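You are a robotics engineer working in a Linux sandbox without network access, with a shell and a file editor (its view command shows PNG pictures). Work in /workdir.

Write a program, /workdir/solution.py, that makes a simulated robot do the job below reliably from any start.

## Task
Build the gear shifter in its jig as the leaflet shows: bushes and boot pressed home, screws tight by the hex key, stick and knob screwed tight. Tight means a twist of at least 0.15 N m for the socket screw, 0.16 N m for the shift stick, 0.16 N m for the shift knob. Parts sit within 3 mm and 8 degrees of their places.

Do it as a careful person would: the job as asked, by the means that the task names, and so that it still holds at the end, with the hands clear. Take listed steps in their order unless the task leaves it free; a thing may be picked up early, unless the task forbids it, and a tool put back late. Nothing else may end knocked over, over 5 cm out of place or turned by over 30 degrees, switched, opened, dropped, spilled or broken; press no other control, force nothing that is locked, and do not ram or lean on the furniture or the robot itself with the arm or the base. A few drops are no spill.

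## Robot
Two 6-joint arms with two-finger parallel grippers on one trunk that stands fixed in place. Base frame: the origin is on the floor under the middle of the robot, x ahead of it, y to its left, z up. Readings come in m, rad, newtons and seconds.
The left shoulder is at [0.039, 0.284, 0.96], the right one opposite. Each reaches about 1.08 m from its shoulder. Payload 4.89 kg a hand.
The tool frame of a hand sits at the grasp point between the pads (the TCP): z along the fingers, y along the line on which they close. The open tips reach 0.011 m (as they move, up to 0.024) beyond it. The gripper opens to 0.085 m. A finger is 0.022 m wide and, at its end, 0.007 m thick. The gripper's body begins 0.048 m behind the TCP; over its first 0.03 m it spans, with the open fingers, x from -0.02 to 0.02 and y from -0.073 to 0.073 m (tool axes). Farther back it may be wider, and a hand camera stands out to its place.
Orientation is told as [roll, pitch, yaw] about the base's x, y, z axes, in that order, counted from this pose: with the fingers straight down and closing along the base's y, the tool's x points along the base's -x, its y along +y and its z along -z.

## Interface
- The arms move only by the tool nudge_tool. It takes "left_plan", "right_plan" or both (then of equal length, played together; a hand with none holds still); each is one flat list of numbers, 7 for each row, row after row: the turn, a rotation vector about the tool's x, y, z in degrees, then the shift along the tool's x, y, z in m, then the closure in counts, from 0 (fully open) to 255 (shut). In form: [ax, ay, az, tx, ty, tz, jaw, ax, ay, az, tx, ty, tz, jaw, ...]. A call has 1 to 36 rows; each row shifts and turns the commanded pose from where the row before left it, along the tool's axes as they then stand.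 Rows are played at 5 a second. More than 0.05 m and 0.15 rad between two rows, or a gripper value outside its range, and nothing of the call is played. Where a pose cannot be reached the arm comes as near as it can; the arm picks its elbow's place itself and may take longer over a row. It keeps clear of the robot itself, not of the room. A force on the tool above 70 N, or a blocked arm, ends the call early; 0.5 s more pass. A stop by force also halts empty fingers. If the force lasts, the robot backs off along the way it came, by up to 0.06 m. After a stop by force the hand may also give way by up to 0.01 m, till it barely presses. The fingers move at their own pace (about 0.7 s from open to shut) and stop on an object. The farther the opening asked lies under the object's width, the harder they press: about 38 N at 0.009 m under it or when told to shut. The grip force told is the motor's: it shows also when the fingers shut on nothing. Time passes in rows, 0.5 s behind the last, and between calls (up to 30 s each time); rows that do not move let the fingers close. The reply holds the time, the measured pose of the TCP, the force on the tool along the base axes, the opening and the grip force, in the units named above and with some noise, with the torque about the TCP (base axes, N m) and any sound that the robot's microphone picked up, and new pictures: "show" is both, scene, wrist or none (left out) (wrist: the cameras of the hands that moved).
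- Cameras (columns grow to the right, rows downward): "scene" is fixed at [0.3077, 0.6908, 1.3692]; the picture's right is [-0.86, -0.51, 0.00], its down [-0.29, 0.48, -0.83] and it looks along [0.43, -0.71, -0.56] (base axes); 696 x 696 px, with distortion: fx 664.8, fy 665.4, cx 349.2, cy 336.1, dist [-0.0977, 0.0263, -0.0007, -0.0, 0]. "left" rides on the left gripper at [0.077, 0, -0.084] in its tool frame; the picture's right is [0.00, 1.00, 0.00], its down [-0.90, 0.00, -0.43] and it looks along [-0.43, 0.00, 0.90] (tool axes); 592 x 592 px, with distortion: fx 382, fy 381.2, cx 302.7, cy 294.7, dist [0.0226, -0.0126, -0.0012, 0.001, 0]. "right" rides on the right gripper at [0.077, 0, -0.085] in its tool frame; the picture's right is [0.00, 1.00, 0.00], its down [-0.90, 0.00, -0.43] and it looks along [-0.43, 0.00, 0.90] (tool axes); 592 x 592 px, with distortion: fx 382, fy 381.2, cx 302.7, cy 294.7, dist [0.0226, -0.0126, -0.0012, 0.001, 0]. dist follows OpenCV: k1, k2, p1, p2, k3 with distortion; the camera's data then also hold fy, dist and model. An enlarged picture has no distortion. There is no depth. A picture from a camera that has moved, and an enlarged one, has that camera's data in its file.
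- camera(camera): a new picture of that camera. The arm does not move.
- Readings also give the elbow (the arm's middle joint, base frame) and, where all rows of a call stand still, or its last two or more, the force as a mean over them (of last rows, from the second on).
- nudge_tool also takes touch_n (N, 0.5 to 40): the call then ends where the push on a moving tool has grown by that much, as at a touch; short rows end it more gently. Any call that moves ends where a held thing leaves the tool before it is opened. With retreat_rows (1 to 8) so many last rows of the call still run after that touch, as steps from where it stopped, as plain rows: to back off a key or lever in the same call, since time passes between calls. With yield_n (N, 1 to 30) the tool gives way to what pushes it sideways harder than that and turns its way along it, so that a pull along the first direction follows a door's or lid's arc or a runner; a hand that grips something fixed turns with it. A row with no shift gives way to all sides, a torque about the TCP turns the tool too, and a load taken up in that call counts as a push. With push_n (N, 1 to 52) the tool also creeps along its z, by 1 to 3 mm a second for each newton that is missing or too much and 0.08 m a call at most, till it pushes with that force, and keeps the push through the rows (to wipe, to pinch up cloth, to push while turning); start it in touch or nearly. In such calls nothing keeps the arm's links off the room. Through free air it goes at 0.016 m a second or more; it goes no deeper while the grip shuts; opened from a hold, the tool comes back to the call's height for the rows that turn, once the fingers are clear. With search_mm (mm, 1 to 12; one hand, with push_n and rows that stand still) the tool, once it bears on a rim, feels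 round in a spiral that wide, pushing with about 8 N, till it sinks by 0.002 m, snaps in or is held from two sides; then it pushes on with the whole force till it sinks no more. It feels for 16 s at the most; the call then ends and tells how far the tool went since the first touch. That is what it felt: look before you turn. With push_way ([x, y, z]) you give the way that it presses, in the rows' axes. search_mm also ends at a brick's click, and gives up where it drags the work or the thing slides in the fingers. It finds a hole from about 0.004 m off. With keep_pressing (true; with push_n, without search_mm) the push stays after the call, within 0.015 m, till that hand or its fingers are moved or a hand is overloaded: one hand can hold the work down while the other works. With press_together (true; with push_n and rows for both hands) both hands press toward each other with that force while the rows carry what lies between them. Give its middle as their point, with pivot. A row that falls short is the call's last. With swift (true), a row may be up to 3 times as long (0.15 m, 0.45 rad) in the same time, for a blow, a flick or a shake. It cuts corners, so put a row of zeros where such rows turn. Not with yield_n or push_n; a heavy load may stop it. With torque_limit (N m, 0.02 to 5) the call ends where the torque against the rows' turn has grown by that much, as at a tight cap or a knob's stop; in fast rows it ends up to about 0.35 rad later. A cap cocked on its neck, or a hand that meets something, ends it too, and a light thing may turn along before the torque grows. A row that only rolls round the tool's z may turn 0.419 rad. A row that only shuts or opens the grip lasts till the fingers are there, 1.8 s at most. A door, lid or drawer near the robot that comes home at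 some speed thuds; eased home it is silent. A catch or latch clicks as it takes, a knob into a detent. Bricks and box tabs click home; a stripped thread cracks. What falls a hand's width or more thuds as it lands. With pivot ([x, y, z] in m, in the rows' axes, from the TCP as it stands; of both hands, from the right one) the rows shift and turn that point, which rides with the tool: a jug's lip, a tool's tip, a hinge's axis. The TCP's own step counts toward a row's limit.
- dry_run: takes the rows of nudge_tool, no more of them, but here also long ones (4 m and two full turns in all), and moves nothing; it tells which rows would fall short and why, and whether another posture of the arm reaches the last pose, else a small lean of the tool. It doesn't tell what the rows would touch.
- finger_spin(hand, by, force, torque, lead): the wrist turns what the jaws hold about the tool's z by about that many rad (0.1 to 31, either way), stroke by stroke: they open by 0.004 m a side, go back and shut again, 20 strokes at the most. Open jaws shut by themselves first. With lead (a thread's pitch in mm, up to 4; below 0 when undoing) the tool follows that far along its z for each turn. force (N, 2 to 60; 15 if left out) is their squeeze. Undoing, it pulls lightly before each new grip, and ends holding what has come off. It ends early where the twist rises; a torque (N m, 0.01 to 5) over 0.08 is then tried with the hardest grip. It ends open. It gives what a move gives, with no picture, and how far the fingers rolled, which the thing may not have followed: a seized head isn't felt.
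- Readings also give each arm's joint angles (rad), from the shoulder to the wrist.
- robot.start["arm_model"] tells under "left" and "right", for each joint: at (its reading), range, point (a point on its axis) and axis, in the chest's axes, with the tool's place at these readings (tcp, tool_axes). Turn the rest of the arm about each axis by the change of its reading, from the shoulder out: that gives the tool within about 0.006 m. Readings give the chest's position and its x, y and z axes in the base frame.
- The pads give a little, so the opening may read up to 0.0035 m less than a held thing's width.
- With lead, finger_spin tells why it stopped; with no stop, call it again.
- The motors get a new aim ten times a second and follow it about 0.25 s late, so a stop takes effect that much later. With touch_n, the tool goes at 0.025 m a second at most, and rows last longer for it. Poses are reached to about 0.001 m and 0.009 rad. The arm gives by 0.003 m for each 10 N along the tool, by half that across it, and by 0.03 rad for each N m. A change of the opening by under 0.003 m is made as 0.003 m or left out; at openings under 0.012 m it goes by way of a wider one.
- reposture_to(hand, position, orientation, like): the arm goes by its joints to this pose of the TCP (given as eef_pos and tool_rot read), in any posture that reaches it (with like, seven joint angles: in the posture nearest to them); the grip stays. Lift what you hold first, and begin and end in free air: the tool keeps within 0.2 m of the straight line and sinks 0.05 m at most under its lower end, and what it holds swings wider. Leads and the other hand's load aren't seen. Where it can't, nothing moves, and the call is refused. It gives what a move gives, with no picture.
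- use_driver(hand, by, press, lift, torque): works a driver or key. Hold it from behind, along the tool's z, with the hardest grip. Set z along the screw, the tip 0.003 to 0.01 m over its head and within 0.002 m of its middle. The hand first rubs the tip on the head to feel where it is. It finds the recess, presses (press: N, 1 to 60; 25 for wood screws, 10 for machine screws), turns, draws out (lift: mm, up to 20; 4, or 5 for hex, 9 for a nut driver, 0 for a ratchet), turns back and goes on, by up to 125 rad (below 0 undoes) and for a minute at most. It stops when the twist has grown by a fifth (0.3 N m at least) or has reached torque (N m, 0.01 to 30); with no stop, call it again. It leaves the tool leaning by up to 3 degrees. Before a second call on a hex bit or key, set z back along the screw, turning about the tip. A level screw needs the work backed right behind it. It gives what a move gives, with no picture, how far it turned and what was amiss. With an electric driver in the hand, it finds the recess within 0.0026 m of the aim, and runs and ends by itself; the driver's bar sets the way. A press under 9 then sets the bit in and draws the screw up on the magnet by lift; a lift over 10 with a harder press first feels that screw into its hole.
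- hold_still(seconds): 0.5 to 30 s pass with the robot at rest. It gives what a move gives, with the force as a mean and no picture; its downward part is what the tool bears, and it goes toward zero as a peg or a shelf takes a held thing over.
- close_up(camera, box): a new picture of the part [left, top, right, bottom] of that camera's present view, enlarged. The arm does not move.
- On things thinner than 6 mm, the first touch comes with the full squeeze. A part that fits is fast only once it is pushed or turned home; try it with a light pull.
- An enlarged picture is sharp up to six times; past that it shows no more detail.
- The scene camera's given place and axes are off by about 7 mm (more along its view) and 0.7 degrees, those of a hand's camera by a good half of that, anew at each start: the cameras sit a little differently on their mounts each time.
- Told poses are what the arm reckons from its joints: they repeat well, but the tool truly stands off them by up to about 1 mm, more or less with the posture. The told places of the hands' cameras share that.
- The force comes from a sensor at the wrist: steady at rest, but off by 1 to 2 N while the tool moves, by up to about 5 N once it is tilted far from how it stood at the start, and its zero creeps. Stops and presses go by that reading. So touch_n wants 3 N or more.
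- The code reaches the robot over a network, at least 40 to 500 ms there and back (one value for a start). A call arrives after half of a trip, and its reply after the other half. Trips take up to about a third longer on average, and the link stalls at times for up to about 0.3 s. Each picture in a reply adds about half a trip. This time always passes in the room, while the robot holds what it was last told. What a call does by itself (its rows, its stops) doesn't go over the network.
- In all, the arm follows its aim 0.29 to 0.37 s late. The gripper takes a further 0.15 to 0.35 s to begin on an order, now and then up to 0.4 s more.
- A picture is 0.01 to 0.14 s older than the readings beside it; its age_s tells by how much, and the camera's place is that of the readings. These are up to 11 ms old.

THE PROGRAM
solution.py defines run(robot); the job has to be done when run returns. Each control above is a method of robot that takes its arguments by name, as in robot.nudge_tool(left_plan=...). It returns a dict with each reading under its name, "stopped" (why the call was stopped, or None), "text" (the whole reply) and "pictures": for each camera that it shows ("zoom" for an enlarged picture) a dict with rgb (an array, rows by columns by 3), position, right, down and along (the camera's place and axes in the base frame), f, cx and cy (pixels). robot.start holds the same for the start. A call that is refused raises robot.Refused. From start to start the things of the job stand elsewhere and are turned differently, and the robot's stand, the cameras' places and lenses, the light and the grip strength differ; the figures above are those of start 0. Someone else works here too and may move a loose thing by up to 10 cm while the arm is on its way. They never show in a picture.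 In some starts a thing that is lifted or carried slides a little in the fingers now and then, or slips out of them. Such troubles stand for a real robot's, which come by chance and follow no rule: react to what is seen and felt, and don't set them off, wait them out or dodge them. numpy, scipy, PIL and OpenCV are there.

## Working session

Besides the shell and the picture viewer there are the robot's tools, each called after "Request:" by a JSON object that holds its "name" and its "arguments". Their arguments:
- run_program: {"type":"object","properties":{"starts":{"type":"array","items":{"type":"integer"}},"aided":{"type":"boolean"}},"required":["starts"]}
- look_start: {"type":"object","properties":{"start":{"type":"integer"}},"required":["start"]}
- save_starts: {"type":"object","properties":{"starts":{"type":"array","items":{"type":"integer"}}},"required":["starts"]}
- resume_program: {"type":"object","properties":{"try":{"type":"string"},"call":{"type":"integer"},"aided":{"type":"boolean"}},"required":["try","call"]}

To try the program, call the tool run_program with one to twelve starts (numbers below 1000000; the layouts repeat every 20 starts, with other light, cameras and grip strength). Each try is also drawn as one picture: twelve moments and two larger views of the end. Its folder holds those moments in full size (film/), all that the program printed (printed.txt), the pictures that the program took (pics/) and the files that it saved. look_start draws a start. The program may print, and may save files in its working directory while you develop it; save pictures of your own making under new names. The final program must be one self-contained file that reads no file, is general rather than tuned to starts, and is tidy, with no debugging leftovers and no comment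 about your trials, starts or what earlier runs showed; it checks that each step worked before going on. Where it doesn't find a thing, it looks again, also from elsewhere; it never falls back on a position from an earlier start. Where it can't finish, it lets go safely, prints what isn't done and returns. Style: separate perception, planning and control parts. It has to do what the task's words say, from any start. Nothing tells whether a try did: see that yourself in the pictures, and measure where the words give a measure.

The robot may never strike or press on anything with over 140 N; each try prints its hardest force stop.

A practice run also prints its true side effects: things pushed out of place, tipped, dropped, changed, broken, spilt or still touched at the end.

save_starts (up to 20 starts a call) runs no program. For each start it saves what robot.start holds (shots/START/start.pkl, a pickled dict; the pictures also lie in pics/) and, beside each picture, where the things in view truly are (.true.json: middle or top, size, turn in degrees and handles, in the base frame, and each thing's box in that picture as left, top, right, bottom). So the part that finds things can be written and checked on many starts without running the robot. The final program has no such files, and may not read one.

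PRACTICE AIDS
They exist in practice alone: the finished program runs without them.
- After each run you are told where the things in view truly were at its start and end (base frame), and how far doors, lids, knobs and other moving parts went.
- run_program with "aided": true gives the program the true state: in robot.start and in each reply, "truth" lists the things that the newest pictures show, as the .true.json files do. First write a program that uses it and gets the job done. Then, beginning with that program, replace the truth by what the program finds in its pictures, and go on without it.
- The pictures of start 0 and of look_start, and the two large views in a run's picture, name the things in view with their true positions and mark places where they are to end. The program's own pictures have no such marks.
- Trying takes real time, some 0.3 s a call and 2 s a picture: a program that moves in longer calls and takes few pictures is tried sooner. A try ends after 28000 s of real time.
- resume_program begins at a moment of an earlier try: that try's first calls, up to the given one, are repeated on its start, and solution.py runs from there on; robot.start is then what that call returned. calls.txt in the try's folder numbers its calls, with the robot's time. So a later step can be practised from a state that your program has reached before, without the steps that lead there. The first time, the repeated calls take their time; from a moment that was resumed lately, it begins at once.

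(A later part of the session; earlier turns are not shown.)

```bash
cd /workdir && cat src/10_geometry.py src/20_shapes.py
```

```text
"""Builds the gear shifter in its jig, step by step as the leaflet shows.

The file has five parts: geometry, the shapes of the things, perception, planning, control,
and at the end the job that ties them together. Lengths are in m, except in the tables of
shapes, which are in mm. A pose is a 4 x 4 matrix; a thing's origin is the middle of its foot.
"""
import functools
import itertools
from typing import NamedTuple

import cv2
import numpy as np
from scipy.optimize import least_squares
from scipy.spatial import ConvexHull
from scipy.spatial.transform import Rotation

cv2.setNumThreads(1)

# ======================================================================================
# Geometry
# ======================================================================================

MM = 0.001
DEG = np.pi / 180
UP = np.array([0.0, 0.0, 1.0])
FINGERS_DOWN = np.diag([-1.0, 1.0, -1.0])


class Trouble(Exception):
    """A step that could not be done."""


def make_pose(place=(0, 0, 0), axes=None):
    pose = np.eye(4)
    pose[:3, 3] = place
    if axes is not None:
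        pose[:3, :3] = axes
    return pose


def turn(vector):
    return Rotation.from_rotvec(vector).as_matrix()


def turn_vector(axes):
    return Rotation.from_matrix(axes).as_rotvec()


def upright(place, yaw=0.0):
    c, s = np.cos(yaw), np.sin(yaw)
    return make_pose(place, [[c, -s, 0], [s, c, 0], [0, 0, 1]])


def inverse(pose):
    return make_pose(-pose[:3, :3].T @ pose[:3, 3], pose[:3, :3].T)


def apply(pose, points):
    return np.asarray(points) @ pose[:3, :3].T + pose[:3, 3]


def shifted(pose, shift):
    return make_pose(pose[:3, 3] + shift, pose[:3, :3])


def turned_about(pose, point, vector):
    axes = turn(vector)
    return make_pose(point + axes @ (pose[:3, 3] - point), axes @ pose[:3, :3])


def unit(vector):
    return vector / np.maximum(np.linalg.norm(vector, axis=-1, keepdims=True), 1e-12)


def wrap(angle, period=2 * np.pi):
    return (angle + period / 2) % period - period / 2


def yaw_of(pose):
    return np.arctan2(pose[1, 0], pose[0, 0])


def tilt_of(pose):
    return np.arccos(np.clip(pose[2, 2], -1, 1))


def tool_pose(place, angles):
    """The pose for a TCP place and the robot's roll, pitch and yaw."""
    return make_pose(place, Rotation.from_euler("xyz", angles).as_matrix() @ FINGERS_DOWN)


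def tool_angles(pose):
    return Rotation.from_matrix(pose[:3, :3] @ FINGERS_DOWN).as_euler("xyz")


# ======================================================================================
# The shapes of the things
# ======================================================================================


class Solid:
    """A convex piece of a thing: it hides what lies behind it and stands in the hand's way."""

    def __init__(self, corners):
        self.corners = np.asarray(corners, float) * MM
        self.planes = np.unique(ConvexHull(self.corners).equations.round(7), axis=0)
        self.middle = (self.corners.min(0) + self.corners.max(0)) / 2
        self.radius = np.linalg.norm(self.corners - self.middle, axis=1).max()

    def hides(self, points, eye, growth):
        sight = eye - points
        along = np.clip(((self.middle - points) * sight).sum(1) / (sight * sight).sum(1), 0, 1)
        near = np.linalg.norm(points + along[:, None] * sight - self.middle, axis=1) < self.radius + growth
        if near.any():
            gap = growth - points[near] @ self.planes[:, :3].T - self.planes[:, 3]
            rate = sight[near] @ self.planes[:, :3].T
            crossing = gap / np.where(np.abs(rate) < 1e-12, 1e-12, rate)
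            enters = np.where(rate <= -1e-12, crossing, 0).max(1)
            leaves = np.where(rate > -1e-12, crossing, 1).min(1)
            near[near] = enters < leaves
        return near


def ring_points(radius, z, count, x=0.0, y=0.0):
    angle = (np.arange(count) + 0.5) * 2 * np.pi / count
    return np.stack([x + radius * np.cos(angle), y + radius * np.sin(angle), np.full(count, float(z))], 1)


def box_corners(xs, ys, zs):
    return np.array([(x, y, z) for x in xs for y in ys for z in zs], float)


class Shape:
    """The edges that a camera sees of a thing, and the solids that it fills. Built in mm."""

    SPACING = 1.6

    def __init__(self, paint, period=0):
        """period: the turn in degrees after which it looks the same again; 0 for a round thing."""
        self.paint, self.period = paint, period * DEG
        self.solids, self.cones, self.pebbles = [], [], []
        self.edges = np.zeros((0, 7))

    def add_edges(self, points, tangents, sunk):
        """Each row: a point, its edge's direction, and how deep it lies in a hole."""
        rows = np.column_stack([points * MM, tangents, np.full(len(points), sunk * MM)])
        self.edges = np.vstack([self.edges, rows])
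        return self

    def circle(self, radius, z, x=0.0, y=0.0, sunk=0.0):
        count = int(np.clip(2 * np.pi * radius / self.SPACING, 14, 44))
        return self.add_edges(ring_points(radius, z, count, x, y), np.cross(UP, ring_points(1, 0, count)), sunk)

    def line(self, start, end, sunk=0.0):
        start, way = np.array(start, float), np.subtract(end, start)
        count = int(np.clip(np.linalg.norm(way) / self.SPACING, 6, 20))
        share = (np.arange(count)[:, None] + 0.5) / count
        return self.add_edges(start + share * way, np.tile(unit(way), (count, 1)), sunk)

    def rectangle(self, half_x, half_y, z, corner, x=0.0, y=0.0, sunk=0.0):
        for side in (-1, 1):
            self.line((x - half_x + corner, y + side * half_y, z), (x + half_x - corner, y + side * half_y, z), sunk)
            self.line((x + side * half_x, y - half_y + corner, z), (x + side * half_x, y + half_y - corner, z), sunk)
        return self

    def hexagon(self, flats, z, sunk=0.0):
        corners = ring_points(flats / np.sqrt(3), z, 6)
        for start, end in zip(corners, np.roll(corners, 1, axis=0)):
            self.line(start, end, sunk)
        return self

    def hex_bar(self, flats, length):
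        corners = ring_points(flats / np.sqrt(3), 0, 6)
        self.solids.append(Solid(np.vstack([corners, corners + length * UP])))
        for corner in corners:
            self.line(corner + UP, corner + 25 * UP).line(corner + 25 * UP, corner + length * UP)
        return self.hexagon(flats, 0)

    def hole(self, radius, z, x=0.0, y=0.0, chamfer=1.0):
        self.circle(radius + chamfer, z, x, y)
        return self.circle(radius, z - chamfer, x, y, sunk=chamfer) if chamfer else self

    def slab(self, half_x, half_y, low, high, corner, x=0.0, y=0.0, chamfer=0.0, foot=True):
        arcs = ring_points(corner, 0, 12)
        plan = arcs + np.sign(arcs) * [half_x - corner, half_y - corner, 0] + [x, y, 0]
        self.solids.append(Solid(np.vstack([plan + low * UP, plan + high * UP])))
        self.rectangle(half_x, half_y, high - chamfer, corner, x, y)
        if chamfer:
            self.rectangle(half_x - chamfer, half_y - chamfer, high, corner, x, y)
        return self.rectangle(half_x, half_y, low, corner, x, y) if foot else self

    def lathe(self, *profile, foot=True):
        """A round body from its outline of (radius, height), going up."""
        for radius, z in profile[0 if foot else 1:]:
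            self.circle(radius, z)
        for (r0, z0), (r1, z1) in zip(profile, profile[1:]):
            if z1 - z0 > 2:
                self.cones.append(np.array([r0, z0, r1, z1]) * MM)
            if z1 > z0:
                self.solids.append(Solid(np.vstack([ring_points(r0, z0, 16), ring_points(r1, z1, 16)])))
        return self

    def pebble(self, radius, z, core=(0, 0, 0)):
        """A ball, or with a core a box with rounded edges."""
        self.pebbles.append((radius * MM, z * MM * UP, np.array(core) * MM))
        skin = np.vstack([ring_points(np.cos(a), np.sin(a), 12) for a in np.linspace(-1.3, 1.3, 6)])
        self.solids.append(Solid(skin * radius + np.sign(skin) * core + z * UP))
        return self

    def six_holes(self, z, screw_radius):
        for x, y in PIN_PLACES:
            self.hole(4.2, z, x, y)
        for x, y in SCREW_PLACES:
            self.hole(screw_radius, z, x, y)
        return self

    def corners(self):
        return np.vstack([solid.corners for solid in self.solids])

    def middle(self):
        return (self.corners.min(0) + self.corners.max(0)) / 2

    def height(self):
        return self.corners[:, 2].max()

    def spread(self):
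        return np.linalg.norm((self.corners - self.middle)[:, :2], axis=1).max()

    def holds(self, points, growth):
        """Whether any of the points lies in it, when it is grown by so much."""
        return any((points @ solid.planes[:, :3].T + solid.planes[:, 3]).max(1).min() < growth for solid in self.solids)

    def resting(self, axes):
        """The pose with these axes in which it touches a plane, with its middle over the origin."""
        foot = -axes @ self.middle
        foot[2] = -(self.corners @ axes.T)[:, 2].min()
        return make_pose(foot, axes)

    def toppled_poses(self):
        """The ways in which it can lie on a plane, other than upright."""
        poses = []
        for way in np.eye(3)[:2 if self.period else 1]:
            tries = [self.resting(turn(way * angle * DEG)) for angle in range(0, 184, 2)]
            level = np.array([apply(pose, self.middle)[2] for pose in tries])
            poses += [tries[i] for i in range(20, 91) if level[i] <= level[max(i - 8, 0):i + 9].min()]
        return poses

    def outline(self, eye):
        """The fixed edges and the silhouettes as they are from the eye, in the thing's axes."""
        rows = [self.edges]
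        for r0, z0, r1, z1 in self.cones:
            cosine = (r0 + (eye[2] - z0) * (r1 - r0) / (z1 - z0)) / max(np.hypot(eye[0], eye[1]), 1e-9)
            share = np.linspace(0.1, 0.9, int(np.clip((z1 - z0) / (self.SPACING * MM), 3, 20)))[:, None]
            for side in (-1, 1) if abs(cosine) < 1 else ():
                angle = np.arctan2(eye[1], eye[0]) + side * np.arccos(cosine)
                out = np.array([np.cos(angle), np.sin(angle), 0])
                way = out * (r1 - r0) + UP * (z1 - z0)
                rows.append(np.hstack([out * r0 + UP * z0 + share * way, 0 * share + unit(way), 0 * share]))
        for radius, middle, core in self.pebbles:
            sight = unit(eye - middle)
            across = unit(np.cross(sight, [1, 0.01, 0.02]))
            out = ring_points(1, 0, 40)[:, :2] @ [across, np.cross(sight, across)]
            centres = middle + np.sign(out) * core
            sights = eye - centres
            sine = radius / np.linalg.norm(sights, axis=1, keepdims=True)
            sights = unit(sights)
            out = unit(out - sights * (out * sights).sum(1, keepdims=True))
            rim = centres + radius * (out * np.sqrt(1 - sine ** 2) + sights * sine)
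            rows.append(np.hstack([rim, np.cross(out, sights), 0 * sine]))
            share = np.linspace(0.05, 0.95, 20)[:, None]
            for start, way in zip(rim, np.roll(rim, -1, axis=0) - rim):
                if np.linalg.norm(way) > 20 * MM:
                    rows.append(np.hstack([start + share * way, 0 * share + unit(way), 0 * share]))
        return np.vstack(rows)


PIN_PLACES = ((-32, 0), (32, 0))
SCREW_PLACES = ((-32, -17), (32, 17), (-32, 17), (32, -17))
BUSH_PLACES = ((-66, 0), (66, 0))
BENCH_HEIGHT = 0.74
JIG_HEIGHT = 41.5 * MM    # from the bench to the top of the base, which is the jig's origin
HOLDER_HEIGHT = 34 * MM   # the same for the wooden holder

# What stands in the holder, and where its foot is in the holder's axes.
HOLDER_STOCK = (
    ("pin", (-137.5, 4, -30)), ("pin", (-102.5, 4, -30)), ("bush", (-127.5, -48, -11)), ("bush", (-77.5, -48, -11)),
    ("screw", (-52.5, 0, -30)), ("screw", (-17.5, 0, -30)), ("screw", (17.5, 0, -30)), ("screw", (52.5, 0, -30)),
    ("ring", (12.5, -48, 8)), ("stick", (-72.5, 60, 0)), ("knob", (-12.5, 58, 0)), ("key", (45.5, 60, -30)),
)
HOLDER_BORES = {"pin": 4.3, "screw": 4.3, "key": 3.9}


def jig_shape():
    shape = Shape("steel blue", 180).slab(122, 66, -42, -34, 8, foot=False)
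    shape.solids += [Solid(box_corners((-55, 55), (-50, 50), (-34, -26))),
                     Solid(box_corners((-96, 96), (-22, 22), (-34, -26)))]
    shape.slab(85, 40, -34, -22, 14, chamfer=1, foot=False).slab(42, 28, -22, 0, 7, chamfer=0.8, foot=False)
    shape.six_holes(0, 4.1).hole(18.2, 0).rectangle(6.35, 3.85, -5, 0.5, sunk=5)
    for x, y in BUSH_PLACES:
        shape.hole(9.1, -22, x, y)
    for x, y, z in box_corners((-110, 110), (-54, 54), (-28.5,)):
        shape.circle(2, z, x, y)
    return shape


def lever_shape():
    return tang_shape().pebble(13, 30).lathe((7, 41), (7, 88.2), (6.3, 89), (4.8, 89), (4.8, 99.2), (3, 101), foot=False)


def tang_shape():
    shape = Shape("metal", 180).slab(6, 3.5, 0, 19, 0.3)
    for x, y, _ in box_corners((-6, 6), (-3.5, 3.5), (0,)):
        shape.line((x, y, 1), (x, y, 18))
    return shape


def holder_shape():
    shape = Shape("wood", 360).slab(120, 82, -34, 0, 8, x=-42.5, y=6).rectangle(6.5, 4, 0, 0.5, x=-130.5, y=60)
    for kind, (x, y, _) in HOLDER_STOCK:
        if kind in HOLDER_BORES:
            shape.circle(HOLDER_BORES[kind], 0, x, y)
    return shape


def leaflet_shape():
    """A sheet that slants back from its foot, which is its y axis."""
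    shape = Shape("white", 360)
    shape.solids.append(Solid([(x, y, z) for y in (-212, 212) for x, z in ((-4, 0), (146, 262), (170, 0))]))
    return shape


SHAPES = {
    "jig": jig_shape(),
    "holder": holder_shape(),
    "pin": Shape("metal").lathe((3, 0), (4, 1.3), (4, 44.7), (3, 46)),
    "bush": Shape("yellow").lathe((8, 0), (9, 1.5), (9, 11), (13, 11), (13, 20.2), (12.2, 21)).hole(4, 21, chamfer=0),
    "cup": Shape("white").lathe((18, 0), (18, 15)).hole(13.85, 15, chamfer=0),
    "lever": lever_shape(),
    "tang": tang_shape(),
    "cap": Shape("blue").lathe((18, 0), (18, 14.2), (17.2, 15)).hole(7.5, 15, chamfer=0),
    "ring": Shape("brass").lathe((17, 0), (17, 5.3), (16.3, 6)).hole(7.5, 6, chamfer=0.7),
    "collar": Shape("red", 180).slab(42, 28, 0, 31, 7, chamfer=0.8).six_holes(31, 4.4).hole(18.5, 31),
    "plate": Shape("metal", 180).slab(42, 28, 0, 8, 7, chamfer=0.8).six_holes(8, 4.4)
                                .lathe((15, 8), (15, 12.8), (13.8, 14)).hole(10, 14, chamfer=0),
    "screw": Shape("black").lathe((3, 0), (3.9, 1), (3.9, 45), (6.5, 45), (6.5, 52.4), (5.9, 53)),
    "boot": Shape("black").lathe((21, 0), (21, 9), (17, 12.5), (18.5, 15), (12.5, 17.5), (14.5, 21), (10.5, 25))
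                          .hole(7.6, 25, chamfer=0),
    "stick": Shape("black").lathe((13, 0), (13, 20), (9, 28), (9, 72), (4.8, 72), (4.8, 83), (4, 84)),
    "knob": Shape("white").pebble(24, 22),
    "key": Shape("orange", 180).hex_bar(6, 121).pebble(7, 132, core=(35, 2, 4)),
    "leaflet": leaflet_shape(),
    "wall": Shape("white").slab(100, 700, 0, 220, 1, x=100),
    "clutter": Shape("white").slab(350, 650, 0, 103, 1),
}

LOOSE_KINDS = ("collar", "cap", "cup", "boot", "plate", "lever")


class Thing:
    """A thing at a pose. What stands in it or on it (its riders) moves with it."""

    def __init__(self, kind, pose):
        self.kind, self.shape = kind, SHAPES[kind]
        self.local, self.carrier, self.riders = pose, None, []

    @property
    def pose(self):
        return self.local if self.carrier is None else self.carrier.pose @ self.local

    @pose.setter
    def pose(self, pose):
        self.local = pose if self.carrier is None else inverse(self.carrier.pose) @ pose

    @property
    def middle(self):
        return apply(self.pose, self.shape.middle)

    def ride_on(self, carrier):
        pose = self.pose
        if self.carrier is not None:
            self.carrier.riders.remove(self)
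        self.carrier = carrier
        if carrier is not None:
            carrier.riders.append(self)
        self.pose = pose

    def family(self):
        return [self] + self.riders


def stocked_holder(pose):
    holder = Thing("holder", pose)
    for kind, place in HOLDER_STOCK:
        Thing(kind, pose @ upright(np.array(place) * MM)).ride_on(holder)
    return holder


# The gripper, in its tool frame.
CAMERA_MOUNT = make_pose((0.077, 0, -0.0843), turn([0, -25.45 * DEG, 0]) @ turn([0, 0, 90 * DEG]))
FULL_OPENING = 85.1 * MM
PAD_HALF_WIDTH = 11 * MM


def fingertip(opening):
    """How far the fingertips reach beyond the TCP; they swing forward as they close."""
    return np.sqrt(57.5 ** 2 - (opening / MM / 2 - 5.6) ** 2) * MM - 33 * MM


@functools.lru_cache(maxsize=64)
def gripper_blocks(opening_mm):
    """The gripper as blocks of eight corners each, in mm; the first four are the fingers."""
    inner, tip = opening_mm / 2, fingertip(opening_mm * MM) / MM

    def prism(half_x, *plan):
        return np.array([(x, y, z) for x in (-half_x, half_x) for y, z in plan], float)

    elbow = -72 - opening_mm / 4
    fingers = [prism(11, (inner, tip - 38), (inner, tip), (inner + 7.5, tip - 38), (inner + 7.5, tip)),
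               prism(11, (inner + 7, tip - 40), (inner + 7, tip - 7), (inner + 14.5, tip - 40), (inner + 14.5, tip - 7))]
    links = [prism(14, (inner + 2, tip - 56), (inner + 2, tip - 38), (inner + 33, tip - 62), (inner + 33, tip - 47)),
             prism(13, (52, elbow - 6), (inner + 18, tip - 52), (72, elbow - 4), (inner + 33, tip - 50)),
             prism(20, (7, -86), (inner + 2, tip - 44), (20, -90), (inner + 18, tip - 50))]
    body = [prism(17, (-42, -90), (-20, -49), (42, -90), (20, -49)),
            box_corners((-36, 36), (-36, 36), (-200, -96)), box_corners((-58, 58), (-58, 58), (-290, -195)),
            box_corners((-56, -30), (-18, 18), (-128, -82)), box_corners((62, 100), (-16, 16), (-122, -82))]
    return [block * (1, side, 1) for block in fingers + links for side in (-1, 1)] + body


@functools.lru_cache(maxsize=64)
def gripper_solids(opening_mm):
    """The parts of the gripper that its own camera may have in view."""
    return [Solid(block) for block in gripper_blocks(opening_mm)[:11]]


@functools.lru_cache(maxsize=64)
def gripper_skin(opening_mm):
    """Points all over the gripper, the closer together the nearer they are to the tips."""
    points = []
    for number, block in enumerate(gripper_blocks(opening_mm)):
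        spacing = 5 if number < 4 else 10 if block[:, 2].max() > -90 else 30
        grid = block.reshape(2, 2, 2, 3)
        skin = np.ones((1, 1, 1), bool)
        for axis in range(3):
            count = int(np.linalg.norm(np.diff(grid, axis=axis), axis=-1).max() / spacing) + 2
            share = np.linspace(0, 1, count).reshape([-1 if a == axis else 1 for a in range(4)])
            grid = np.take(grid, [0], axis) * (1 - share) + np.take(grid, [1], axis) * share
            skin = skin & (share[..., 0] > 0) & (share[..., 0] < 1)
        points.append(grid[~skin])
    return np.vstack(points) * MM
```

```bash
cd /workdir && cat src/40_planning.py; cat dev.py; cat lg.sh; ls src
```

```text
# ======================================================================================
# Planning
# ======================================================================================

SHOULDERS = {"left": np.array([0.06, 0.42, 0.96]), "right": np.array([0.06, -0.42, 0.96])}
LONGEST_STRETCH = 0.803
WRIST_TURN_LIMIT = 2.92
WRIST_RADIUS = 0.065
MARGINS = np.array([1.0, 2.5, 4.5, 7.0, 10.0]) * MM
TIGHTNESS_COSTS = np.array([np.inf, 4.0, 1.6, 0.6, 0.2, 0.0])
LOOK_RISE = 60 * MM
RELAY_RISE = 15 * MM
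KEY_STROKES = (120, 60)
KEY_SKEWS = (0, -12, 12, -23, 23)
HAND_STROKES = (180, 150, 120, 90, 60)


class Posture(NamedTuple):
    """How an arm stands for tool poses."""
    stretch: np.ndarray      # from the shoulder to the forearm's end
    wrist_turn: np.ndarray   # the last joint's angle
    heading: np.ndarray      # the direction of the arm, seen from above
    wrist: np.ndarray        # points on the axis of the joint at the forearm's end


def posture(side, poses):
    along = poses[..., :3, 2]
    wrist = poses[..., :3, 3] - 0.242 * along - SHOULDERS[side]
    swing = np.arcsin(np.minimum(0.134 / np.hypot(wrist[..., 0], wrist[..., 1]), 1))
    heading = np.arctan2(wrist[..., 1], wrist[..., 0]) + (swing if side == "left" else -swing)
    across = np.stack([-np.sin(heading), np.cos(heading), 0 * heading], -1)
    outward = unit(np.cross(along, across))
    span = wrist - 0.1 * outward
    sideways = (span * across).sum(-1, keepdims=True) * across
    joint = np.stack([SHOULDERS[side] + span - share * sideways for share in (-0.2, 0.2, 0.6, 1.1)], -2)
    wrist_turn = np.arctan2((outward * poses[..., :3, 1]).sum(-1), -(outward * poses[..., :3, 0]).sum(-1))
    return Posture(np.linalg.norm(span - sideways, axis=-1), wrist_turn, heading, joint)


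def posture_cost(side, poses, rise=0.0):
    """How awkward tool poses are, also when raised by so much; infinite where the arm can't take them."""
    raised = poses.copy()
    raised[..., 2, 3] += rise
    stretch, wrist_turn, _, _ = posture(side, poses)
    stretch = np.maximum(stretch, posture(side, raised).stretch)
    lean = np.arccos(np.clip(-poses[..., 2, 2], -1, 1))
    cost = (np.maximum(stretch - 0.76, 0) / 0.04) ** 2 + 0.12 * wrist_turn ** 2 + (lean / (35 * DEG)) ** 2
    possible = (stretch < LONGEST_STRETCH) & (np.abs(wrist_turn) < WRIST_TURN_LIMIT) & (lean < 68 * DEG)
    return np.where(possible, cost, np.inf)


class Relief:
    """The heights of the things on the bench round a place, as a grid."""

    def __init__(self, things, centre, half=0.3, cell=1.25 * MM):
        self.things = things
        self.corner, self.cell = np.asarray(centre)[:2] - half, cell
        self.heights = np.full((int(2 * half / cell),) * 2, BENCH_HEIGHT, np.float32)
        self.grown = {}
        for thing in things:
            for solid in thing.shape.solids:
                self.add(thing.pose, solid)

    def add(self, pose, solid):
        cells = (apply(pose, solid.corners)[:, :2] - self.corner) / self.cell
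        low = np.clip(np.floor(cells.min(0)), 0, len(self.heights)).astype(int)
        high = np.clip(np.ceil(cells.max(0)) + 1, 0, len(self.heights)).astype(int)
        x, y = np.meshgrid(*(self.corner[i] + self.cell * np.arange(low[i], high[i]) for i in (0, 1)), indexing="ij")
        top, bottom = np.full(x.shape, np.inf), np.full(x.shape, -np.inf)
        for plane in solid.planes @ inverse(pose) if x.size else ():
            level = -(plane[0] * x + plane[1] * y + plane[3]) / (plane[2] if abs(plane[2]) > 1e-6 else 1e-6)
            if plane[2] > -1e-6:
                top = np.minimum(top, level)
            else:
                bottom = np.maximum(bottom, level)
        window = self.heights[low[0]:high[0], low[1]:high[1]]
        window[:] = np.maximum(window, np.where(top >= bottom, top, 0))

    def gaps(self, points, margin):
        """How far points are above whatever lies within the margin of them."""
        if margin not in self.grown:
            self.grown[margin] = widened(self.heights, max(1, round(margin / self.cell)))
        cells = np.clip(((points[..., :2] - self.corner) / self.cell + 0.5).astype(int), 0, len(self.heights) - 1)
        return points[..., 2] - self.grown[margin][cells[..., 0], cells[..., 1]]

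    def whole(self):
        """A coarse relief of the whole bench."""
        return Relief(self.things, (0.8, 0), 0.75, 8 * MM)

    def clears(self, poses, skin, margin):
        """For each of these poses, whether the skin's points keep the margin."""
        return (self.gaps(skin @ poses[:, :3, :3].transpose(0, 2, 1) + poses[:, None, :3, 3], margin) > margin).all(1)

    def clears_wrist(self, side, poses):
        return (self.whole.gaps(posture(side, poses).wrist, 0.8 * WRIST_RADIUS) > WRIST_RADIUS).all(1)

    def tightness(self, side, poses, skin):
        """A cost for how little room the hand has in each of these poses; infinite where it would touch."""
        points = skin @ poses[:, :3, :3].transpose(0, 2, 1) + poses[:, None, :3, 3]
        near_tips, kept = skin[:, 2] > -20 * MM, np.zeros(len(poses), int)
        for level, margin in enumerate(MARGINS):
            free = kept == level
            kept[free] += (self.gaps(points[free], margin) > np.where(near_tips, 0.6 * MM, margin)).all(1)
        return np.where(self.clears_wrist(side, poses), TIGHTNESS_COSTS[kept], np.inf)

    def costs(self, side, poses, skin, rise=0.0):
        """How awkward and how tight tool poses are."""
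        costs = posture_cost(side, poses, rise)
        possible = np.isfinite(costs)
        costs[possible] += self.tightness(side, poses[possible], skin)
        return costs


class Grip(NamedTuple):
    """Where a thing is held, in mm along its axis."""
    width: float
    band: tuple          # the stretch of its side that the pads may hold
    lowest: tuple        # choices for how far down the fingertips come, the best first
    round: bool = True   # else the fingers have to close along the thing's y axis

    def skin(self, gap):
        """The room that the gripper needs from open to shut."""
        shut = gripper_skin(round(self.width) - 2)
        return np.vstack([gripper_skin(min(round(self.width + 2 * gap), 85)), shut[shut[:, 2] > 0]])


GRIPS = {
    "pin": [Grip(8, (2, 44), (31.5, 27, 20))], "bush": [Grip(26, (11, 20), (12.5, 9))],
    "cup": [Grip(36, (0, 15), (6.2,))], "lever": [Grip(14, (44, 88), (58, 70, 46))],
    "cap": [Grip(36, (0, 14), (2, 4.5, 7))], "ring": [Grip(34, (0, 5.5), (-2, 1))],
    "collar": [Grip(56, (0, 30), (12, 17, 22), False)],
    "plate": [Grip(56, (0, 7.5), (1.2,), False), Grip(30, (8, 13), (8.8,))],
    "screw": [Grip(13, (45, 52.5), (42, 44.5))], "boot": [Grip(42, (0, 9), (1.5,))],
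    "stick": [Grip(18, (29, 72), (40, 52))], "knob": [Grip(48, (16, 28), (8,))],
    "key": [Grip(18, (125, 139), (116,), False), Grip(6.3, (40, 115), (55, 70))],
}


@functools.lru_cache(maxsize=None)
def grasps(shape, grip, any_way=False):
    """Ways to hold a thing across its y axis, as (cost, the tool's pose in the thing's axes)."""
    found, tip = [], fingertip(grip.width * MM) / MM
    palm = grip.skin(2)[grip.skin(2)[:, 2] < (tip - 42) * MM]
    pad = np.array([(x, 0, tip - back) for x in np.arange(-11, 11.5) for back in np.arange(38)])
    for pitch in np.arange(-132, 133, 6) if any_way else np.arange(-60, 61, 6):
        axes = tool_pose((0, 0, 0), (0, pitch * DEG, 0))[:3, :3]
        spots = pad @ axes.T
        for rank, lowest in enumerate(grip.lowest):
            z = lowest - spots[:, 2].min()
            held = spots[(spots[:, 2] + z > grip.band[0]) & (spots[:, 2] + z < grip.band[1])]
            if len(held) < 15:
                continue
            tipward = np.sign(axes[0, 2])
            offsets = {held[:, 0].mean()}
            if any_way and abs(pitch) > 20:
                offsets |= {tipward * ((spots[:, 0] * tipward).max() - beyond) for beyond in (3, 5.5, 9)}
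            for x in offsets:
                touching = np.count_nonzero(np.abs(held[:, 0] - x) < 3) / 6
                grasp = make_pose(np.array([-x, 0, z]) * MM, axes)
                if touching > 2 and not shape.holds(apply(grasp, palm), 2 * MM):
                    found.append((0.25 * rank + 4 / touching, grasp))
    return found


def likenesses(grip, pose):
    """The poses in which a thing offers this grip as it does in this pose, turned about its own axis."""
    angles = np.arange(0, 2 * np.pi, 10 * DEG) + np.arctan2(pose[2, 1], pose[2, 0]) * (tilt_of(pose) > 10 * DEG)
    return np.array([pose @ upright((0, 0, 0), angle) for angle in (angles if grip.round else (0, np.pi))])


class Transfer(NamedTuple):
    """A way to move a thing: the hand, the grip, the tool's pose at the pick, and the fingers' gap in mm."""
    cost: float
    side: str
    grip: Grip
    pick: np.ndarray
    gap: float


def lift_for(thing):
    """How far a thing has to rise straight up to come free."""
    return 20 * MM if thing.carrier is None else 36 * MM


def plan_transfer(thing, goals, rise, others, sides=tuple(SHOULDERS)):
    """The best way to bring a thing to one of the goal poses in one grasp, or None.

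    rise is how far above the goal it has to come in.
    """
    at_start, at_goal, best = Relief(others, thing.middle), Relief(others, goals[0][:3, 3]), None
    for (rank, grip), side, gap in itertools.product(enumerate(GRIPS[thing.kind]), sides, (6, 3.5)):
        starts, skin = likenesses(grip, thing.pose), grip.skin(gap)
        keyed = grip.round and (thing.shape.period or tilt_of(goals[0]) > 25 * DEG)
        for cost, grasp in grasps(thing.shape, grip, tilt_of(thing.pose) > 25 * DEG):
            cost += 2 * rank + 0.8 * (gap < 6)
            picks = starts @ grasp
            places = goals[None] @ (inverse(thing.pose) @ picks)[:, None] if keyed else (goals @ grasp)[None]
            pick_costs = posture_cost(side, picks, lift_for(thing)) + np.where(np.abs(picks[:, 2, 1]) < 0.25, 0, np.inf)
            place_costs = posture_cost(side, places, rise)
            if cost + (pick_costs + place_costs.min(1)).min() >= (best.cost if best else np.inf):
                continue
            for costs, poses, relief in ((pick_costs, picks, at_start), (place_costs, places, at_goal)):
                possible = np.isfinite(costs)
                costs[possible] += relief.tightness(side, poses[possible], skin)
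            totals = cost + pick_costs + place_costs.min(1)
            if totals.min() < (best.cost if best else np.inf):
                best = Transfer(totals.min(), side, grip, picks[totals.argmin()], gap)
    return best


def turned_goals(kind, goal):
    """The poses that are as good as this goal for a thing of this kind."""
    angles = (0, np.pi) if SHAPES[kind].period else np.arange(0, 360, 10) * DEG
    return np.array([goal @ upright((0, 0, 0), angle) for angle in angles])


def free_spots(others):
    """The roomiest place on the bench before each arm."""
    relief = Relief(others, (0.8, 0), 0.6, 5 * MM)
    room = cv2.distanceTransform((relief.heights <= BENCH_HEIGHT + MM).astype(np.uint8), cv2.DIST_L2, 3) * relief.cell
    x, y = (relief.corner[:, None, None] + relief.cell * np.indices(room.shape))
    worth = np.minimum(room, 0.12) - 0.15 * np.hypot(x - 0.72, np.abs(y) - 0.25) - ((x < 0.68) | (np.abs(y) > 0.5))
    cells = [np.where(y * side > 0, worth, -np.inf).argmax() for side in (-1, 1)]
    return [np.array([x.flat[cell], y.flat[cell], BENCH_HEIGHT]) for cell in cells]


def plan_relay(thing, others):
    """Poses on a free spot in which a thing can be set down, upright or nearer to it; or None."""
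    rests = [np.eye(4)]
    if tilt_of(thing.pose) > 120 * DEG:
        rests.append(thing.shape.resting(turn([0, 90 * DEG, 0])))
    for rest in rests:
        choices = [np.array([upright(spot, yaw) @ rest for yaw in np.arange(0, 360, 10) * DEG]) for spot in free_spots(others)]
        plans = [(plan_transfer(thing, goals, RELAY_RISE, others), goals) for goals in choices]
        if any(plan for plan, _ in plans):
            return min(plans, key=lambda entry: entry[0].cost if entry[0] else np.inf)[1]
    return None


def between(side, start, end, shares):
    """Poses on the way between two, turned so that the last joint stays within its range."""
    angles = []
    for pose in (start, end):
        roll, pitch, yaw = tool_angles(pose)
        _, wrist_turn, heading, _ = posture(side, pose)
        guess = heading - wrist_turn
        angles.append(np.array([roll, pitch, guess + wrap(yaw - guess)]))
    return [tool_pose(start[:3, 3] + share * (end[:3, 3] - start[:3, 3]), angles[0] + share * (angles[1] - angles[0]))
            for share in shares]


def leg(side, start, end, step, turn_step):
    """The rows' poses for a move that starts and ends gently."""
    half = between(side, start, end, (0.5,))[0]
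    angle = sum(np.linalg.norm(turn_vector(pose[:3, :3].T @ half[:3, :3])) for pose in (start, end))
    count = max(np.linalg.norm(end[:3, 3] - start[:3, 3]) / step, angle / turn_step)
    if count < 0.02:
        return []
    paces = np.ones(int(np.ceil(count)) + 1)
    paces[[0, -1]] = 0.5
    return between(side, start, end, np.cumsum(paces) / paces.sum())


def within_reach(side, pose):
    """The pose, drawn in towards the shoulder as far as the arm needs it."""
    for _ in range(4):
        stretch, _, heading, _ = posture(side, pose)
        excess = max(stretch - LONGEST_STRETCH - 4 * MM, 0)
        pose = shifted(pose, -excess * np.array([np.cos(heading), np.sin(heading), 0]))
    return pose


def plan_route(side, start, end, skin, others, step=0.04):
    """Poses that lead straight up, across above everything, and straight down to the end."""
    relief = Relief(others, (0.8, 0), 0.75, 4 * MM)
    for margin in (16 * MM, 8 * MM, 4 * MM):
        for extra in np.arange(0, 0.3, 0.015):
            height = max(start[2, 3], end[2, 3]) + extra
            up, over = (shifted(pose, (height - pose[2, 3]) * UP) for pose in (start, end))
            legs = (start, up), (up, over), (over, end)
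            probes = np.array([within_reach(side, pose) for ends in legs for pose in leg(side, *ends, 0.012, 0.06)] + [end])
            astray = probes[[min(np.abs(pose - shifted(base, (pose[2, 3] - base[2, 3]) * UP))[:3].max()
                                 for base in (start, end)) > 1.5 * MM for pose in probes]]
            if relief.clears(astray, skin, margin).all() and relief.clears_wrist(side, astray).all():
                return [within_reach(side, pose) for ends in legs for pose in leg(side, *ends, step, 0.13)]
    raise Trouble("there is no free way for the arm")


def sidestep(pose, skin, others):
    """The nearest pose at this height from which the way straight up is free."""
    poses = np.array([pose] + [shifted(pose, way) for radius in (4, 8, 12, 16, 20) for way in ring_points(radius * MM, 0, 16)])
    relief = Relief(others, pose[:3, 3])
    for margin in (4 * MM, 2.5 * MM, 1 * MM):
        free = relief.clears(poses, skin, margin)
        if free.any():
            return poses[free.argmax()]
    return pose


def viewpoints(side, point, distance, others, count, slant=0.0):
    """Tool poses, as unlike each other as may be, from which the hand's camera sees a point.

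    slant is the least angle between the line of sight and the vertical.
    """
    sight = np.array([-np.sin(16 * DEG), 0, np.cos(16 * DEG)])
    heading = posture(side, tool_pose(point, (0, 0, 0))).heading
    poses = np.array([tool_pose((0, 0, 0), (0, pitch * DEG, heading + yaw * DEG))
                      for pitch in range(-36, 37, 12) for yaw in range(-150, 151, 25)])
    poses[:, :3, 3] = point - poses[:, :3, :3] @ (CAMERA_MOUNT[:3, 3] + distance * sight)
    relief, costs = Relief(others, point, 0.5, 4 * MM), posture_cost(side, poses)
    free = relief.clears(poses, gripper_skin(85), 16 * MM) & relief.clears_wrist(side, poses)
    free &= np.isfinite(costs) & (-poses[:, 2, :3] @ sight <= np.cos(slant))
    poses, costs = poses[free], costs[free]
    chosen = [costs.argmin()] if len(poses) else []
    while 0 < len(chosen) < min(count, len(poses)):
        sights = poses[:, :3, :3] @ CAMERA_MOUNT[:3, 2]
        unlike = np.min([np.linalg.norm(sights - sights[i], axis=1)
                         + 0.3 * np.linalg.norm(poses[:, :3, 1] - poses[i, :3, 1], axis=1) for i in chosen], axis=0)
        chosen.append((unlike - 0.05 * costs).argmax())
    return sorted(poses[chosen], key=lambda pose: posture(side, pose).wrist_turn)


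class Stroke(NamedTuple):
    """A clockwise turn about a vertical axis: the tool's pose at its start, and its angle."""
    cost: float
    start: np.ndarray
    angle: float


def plan_stroke(side, tool, point, skin, relief, angles):
    """The best stroke for a tool that stands to the vertical through the point as it does in this pose.

    Far from the shoulder the tool has to lean, and only part of the full circle is within reach.
    """
    poses = np.array([turned_about(tool, point, -UP * angle) for angle in np.arange(0, 360, 10) * DEG])
    costs, best = relief.costs(side, poses, skin, 12 * MM), Stroke(np.inf, tool, 0.0)
    for angle in angles:
        worst = np.max([np.roll(costs, -i) for i in range(angle // 10 + 1)], axis=0) + 400 / angle
        if worst.min() < best.cost:
            best = Stroke(worst.min(), poses[worst.argmin()], angle * DEG)
    return best


def plan_key_grasp(key, screws, others, sides=tuple(SHOULDERS)):
    """The way to hold the key that suits the holder and all the screws best, or None.

    The camera has to be on the side from which it sees the key's tip past the handle. The fingers
    may come askew, as they turn the key in its hole when they shut.
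    """
    best, grip = None, GRIPS["key"][0]
    at_key, at_screws = Relief(others, key.middle), Relief(others, screws[0].middle)
    heads = [apply(screw.pose, screw.shape.height * UP) for screw in screws]
    skews = np.tile(KEY_SKEWS, 2)
    starts = np.array([key.pose @ upright((0, 0, 0), (skew + half) * DEG) for half in (0, 180) for skew in KEY_SKEWS])
    for side, (cost, grasp) in itertools.product(sides, grasps(key.shape, grip)):
        costs = at_key.costs(side, starts @ grasp, grip.skin(12), lift_for(key)) + np.abs(skews) / 8
        if grasp[2, 0] < -np.sin(10 * DEG) and np.isfinite(costs.min()):
            strokes = [plan_stroke(side, upright(head) @ grasp, head, grip.skin(0), at_screws, KEY_STROKES) for head in heads]
            cost += costs.min() + np.mean([stroke.cost for stroke in strokes])
            if cost < (best.cost if best else np.inf):
                best = Transfer(cost, side, grip, starts[costs.argmin()] @ grasp, 12)
    return best


def plan_twirl(thing, grip, others):
    """The hand and the stroke for screwing on a thing that stands on its thread, or None."""
    relief = Relief(others, thing.middle)
    plans = [(plan_stroke(side, thing.pose @ grasp, thing.middle, grip.skin(5), relief, HAND_STROKES), cost, side)
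             for side in SHOULDERS for cost, grasp in grasps(thing.shape, grip) if grasp[2, 0] < 0.01]
    stroke, _, side = min(plans, key=lambda plan: plan[0].cost + plan[1])
    return (side, stroke) if np.isfinite(stroke.cost) else None


def plan_press(side, point, opening, others):
    """The best tool pose that has the lowest edges of the fingertips on a point, or None."""
    poses = np.array([tool_pose((0, 0, 0), (0, pitch * DEG, yaw * DEG))
                      for pitch in range(-42, 43, 6) for yaw in range(0, 360, 15)])
    edges = np.outer(np.sign(-poses[:, 2, 0].round(6)), (PAD_HALF_WIDTH, 0, 0)) + fingertip(opening) * UP
    poses[:, :3, 3] = point - np.einsum("nij,nj->ni", poses[:, :3, :3], edges)
    costs = Relief(others, point).costs(side, poses, gripper_skin(round(opening / MM)), 30 * MM)
    return poses[costs.argmin()] if np.isfinite(costs.min()) else None


def centred(grip, hold):
    """A thing's pose in the tool frame once the pads have drawn it to their middle and squared it."""
    axis = unit(hold[:3, 2] * (1, 0, 1))
    side = unit(np.cross(axis, hold[:3, 0])) if grip.round else np.array([0, np.sign(hold[1, 1]), 0])
    middle = np.mean(grip.band) * MM * UP
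    axes = np.column_stack([np.cross(side, axis), side, axis])
    return make_pose(apply(hold, middle) * (1, 0, 1) - axes @ middle, axes)


"""dev harness: logs calls and fits"""
import sys, time, pickle, os, traceback
import numpy as np, cv2
from PIL import Image
import core as C
from dv import draw, fmt
np.set_printoptions(precision=2,suppress=True,linewidth=200)
class Rec:
    def __init__(s,robot,n0=0): s.r=robot; s.start=robot.start; s.Refused=robot.Refused; s.n=n0; s.t=0; s.truth=None; s.last=None
    def __getattr__(s,name):
        def f(**kw):
            r=getattr(s.r,name)(**kw); s.n+=1; s.last=r
            s.t=r.get('time_s',s.t)
            if r.get('truth'): s.truth=r['truth']
            side='left' if ('left_plan' in kw or kw.get('hand')=='left') else 'right'
            if name in('camera','close_up'): print('  #%d %s %s'%(s.n,name,kw.get('camera')))
            else:
                plan=kw.get(side+'_plan'); o={k:v for k,v in kw.items() if not k.endswith('_plan')}
                d=''
                if plan is not None:
                    p=np.reshape(plan,(-1,7)); d='%dr j%d'%(len(p),p[-1,6])
                txt=r.get('text','')
                extra=' | '.join(l for l in txt.split('\n') if not any(l.startswith(k) for k in('left_','right_','time_s','chest','left joints','right joints')) and l.strip())
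                print('  #%d t%.1f %s %s %s -> %s %s F%s T%s o%.1f g%.0f %s'%(s.n,s.t,side[0].upper(),d or name,o or '',(np.array(r[side+'_eef_pos'])*1000).round(1),np.degrees(r[side+'_tool_rot']).round(1),np.round(r[side+'_contact_force'],1),np.round(r[side+'_wrist_torque'],2),r[side+'_opening']*1000,r[side+'_grip_force'],extra[:400]))
            return r
        return f
REC=[None]
def start(robot,overlays=True,n0=0):
    sys.stdout=open('log.txt','w',buffering=1)
    r=Rec(robot,n0); REC[0]=r
    orig=C.refine
    def refine(views,thing,*a,**k):
        before=thing.pose
        s=orig(views,thing,*a,**k)
        print('    fit %s %.2f %s moved %s'%(thing.kind,s,fmt(thing.pose),((C.apply(thing.pose,thing.shape.middle)-C.apply(before,thing.shape.middle))*1000).round(2)))
        if overlays:
            os.makedirs('ov',exist_ok=True)
            others=k.get('others',a[1] if len(a)>1 else ())
            v=views[-1]
            if not hasattr(v,'img'): v.img=v.rgb.copy(); v.n=r.n; v.k=len(os.listdir('ov'))
            draw(v,[thing],others,img=v.img,col=(255,0,255) if thing.kind=='jig' else (0,255,0))
            Image.fromarray(v.img).save('ov/%04d_%03d.jpg'%(v.n,v.k),quality=92)
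        return s
    C.refine=refine
    for name in ('plan_transfer','plan_key_grasp'):
        def wrapped(thing,*a,_f=getattr(C,name),**k):
            p=_f(thing,*a,**k)
            print('    plan',thing.kind,p and '%s %.1f w%.0f gap%.1f %s'%(p.side,p.cost,p.grip.width,p.gap,np.degrees(C.tool_angles(p.pick)).round()))
            return p
        setattr(C,name,wrapped)
    return r
def save(job,name,**extra):
    robot=job.arms['left'].robot
    for a in job.arms.values(): a.robot=None
    pickle.dump((job,robot.n,extra),open(name+'.pkl','wb'))
    for a in job.arms.values(): a.robot=robot
    print('== saved',name,'at call',robot.n,'t %.0f cpu %.0f'%(robot.t,time.process_time()))
def load(path,robot):
    job,n,extra=pickle.load(open(path,'rb'))
    robot.n=n
    for a in job.arms.values():
        a.robot=robot; a.note(robot.start)
        if a.grip: a.grip=C.Grip(*a.grip)
    for t in job.bench.obstacles(): t.shape=C.SHAPES[t.kind]
    return job
#!/bin/sh
# lg.sh run [from-pattern] : compact log
awk -v p="$2" 'p==""||$0~p{f=1} f' runs/$1/log.txt | sed -e 's/joints allow a turn about the tool.s z of: \[[^]]*\]//' -e 's/the force on the tool changed by as much as was asked.*/TOUCH/' -e 's/ (right hand)//;s/ (left hand)//' -e 's/  */ /g' -e 's/\[ /[/g' -e "s/'push_way': \[[^]]*\]/way/" | cut -c1-${W:-230}
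10_geometry.py
20_shapes.py
30_perception.py
40_planning.py
50_control.py
60_job.py
```

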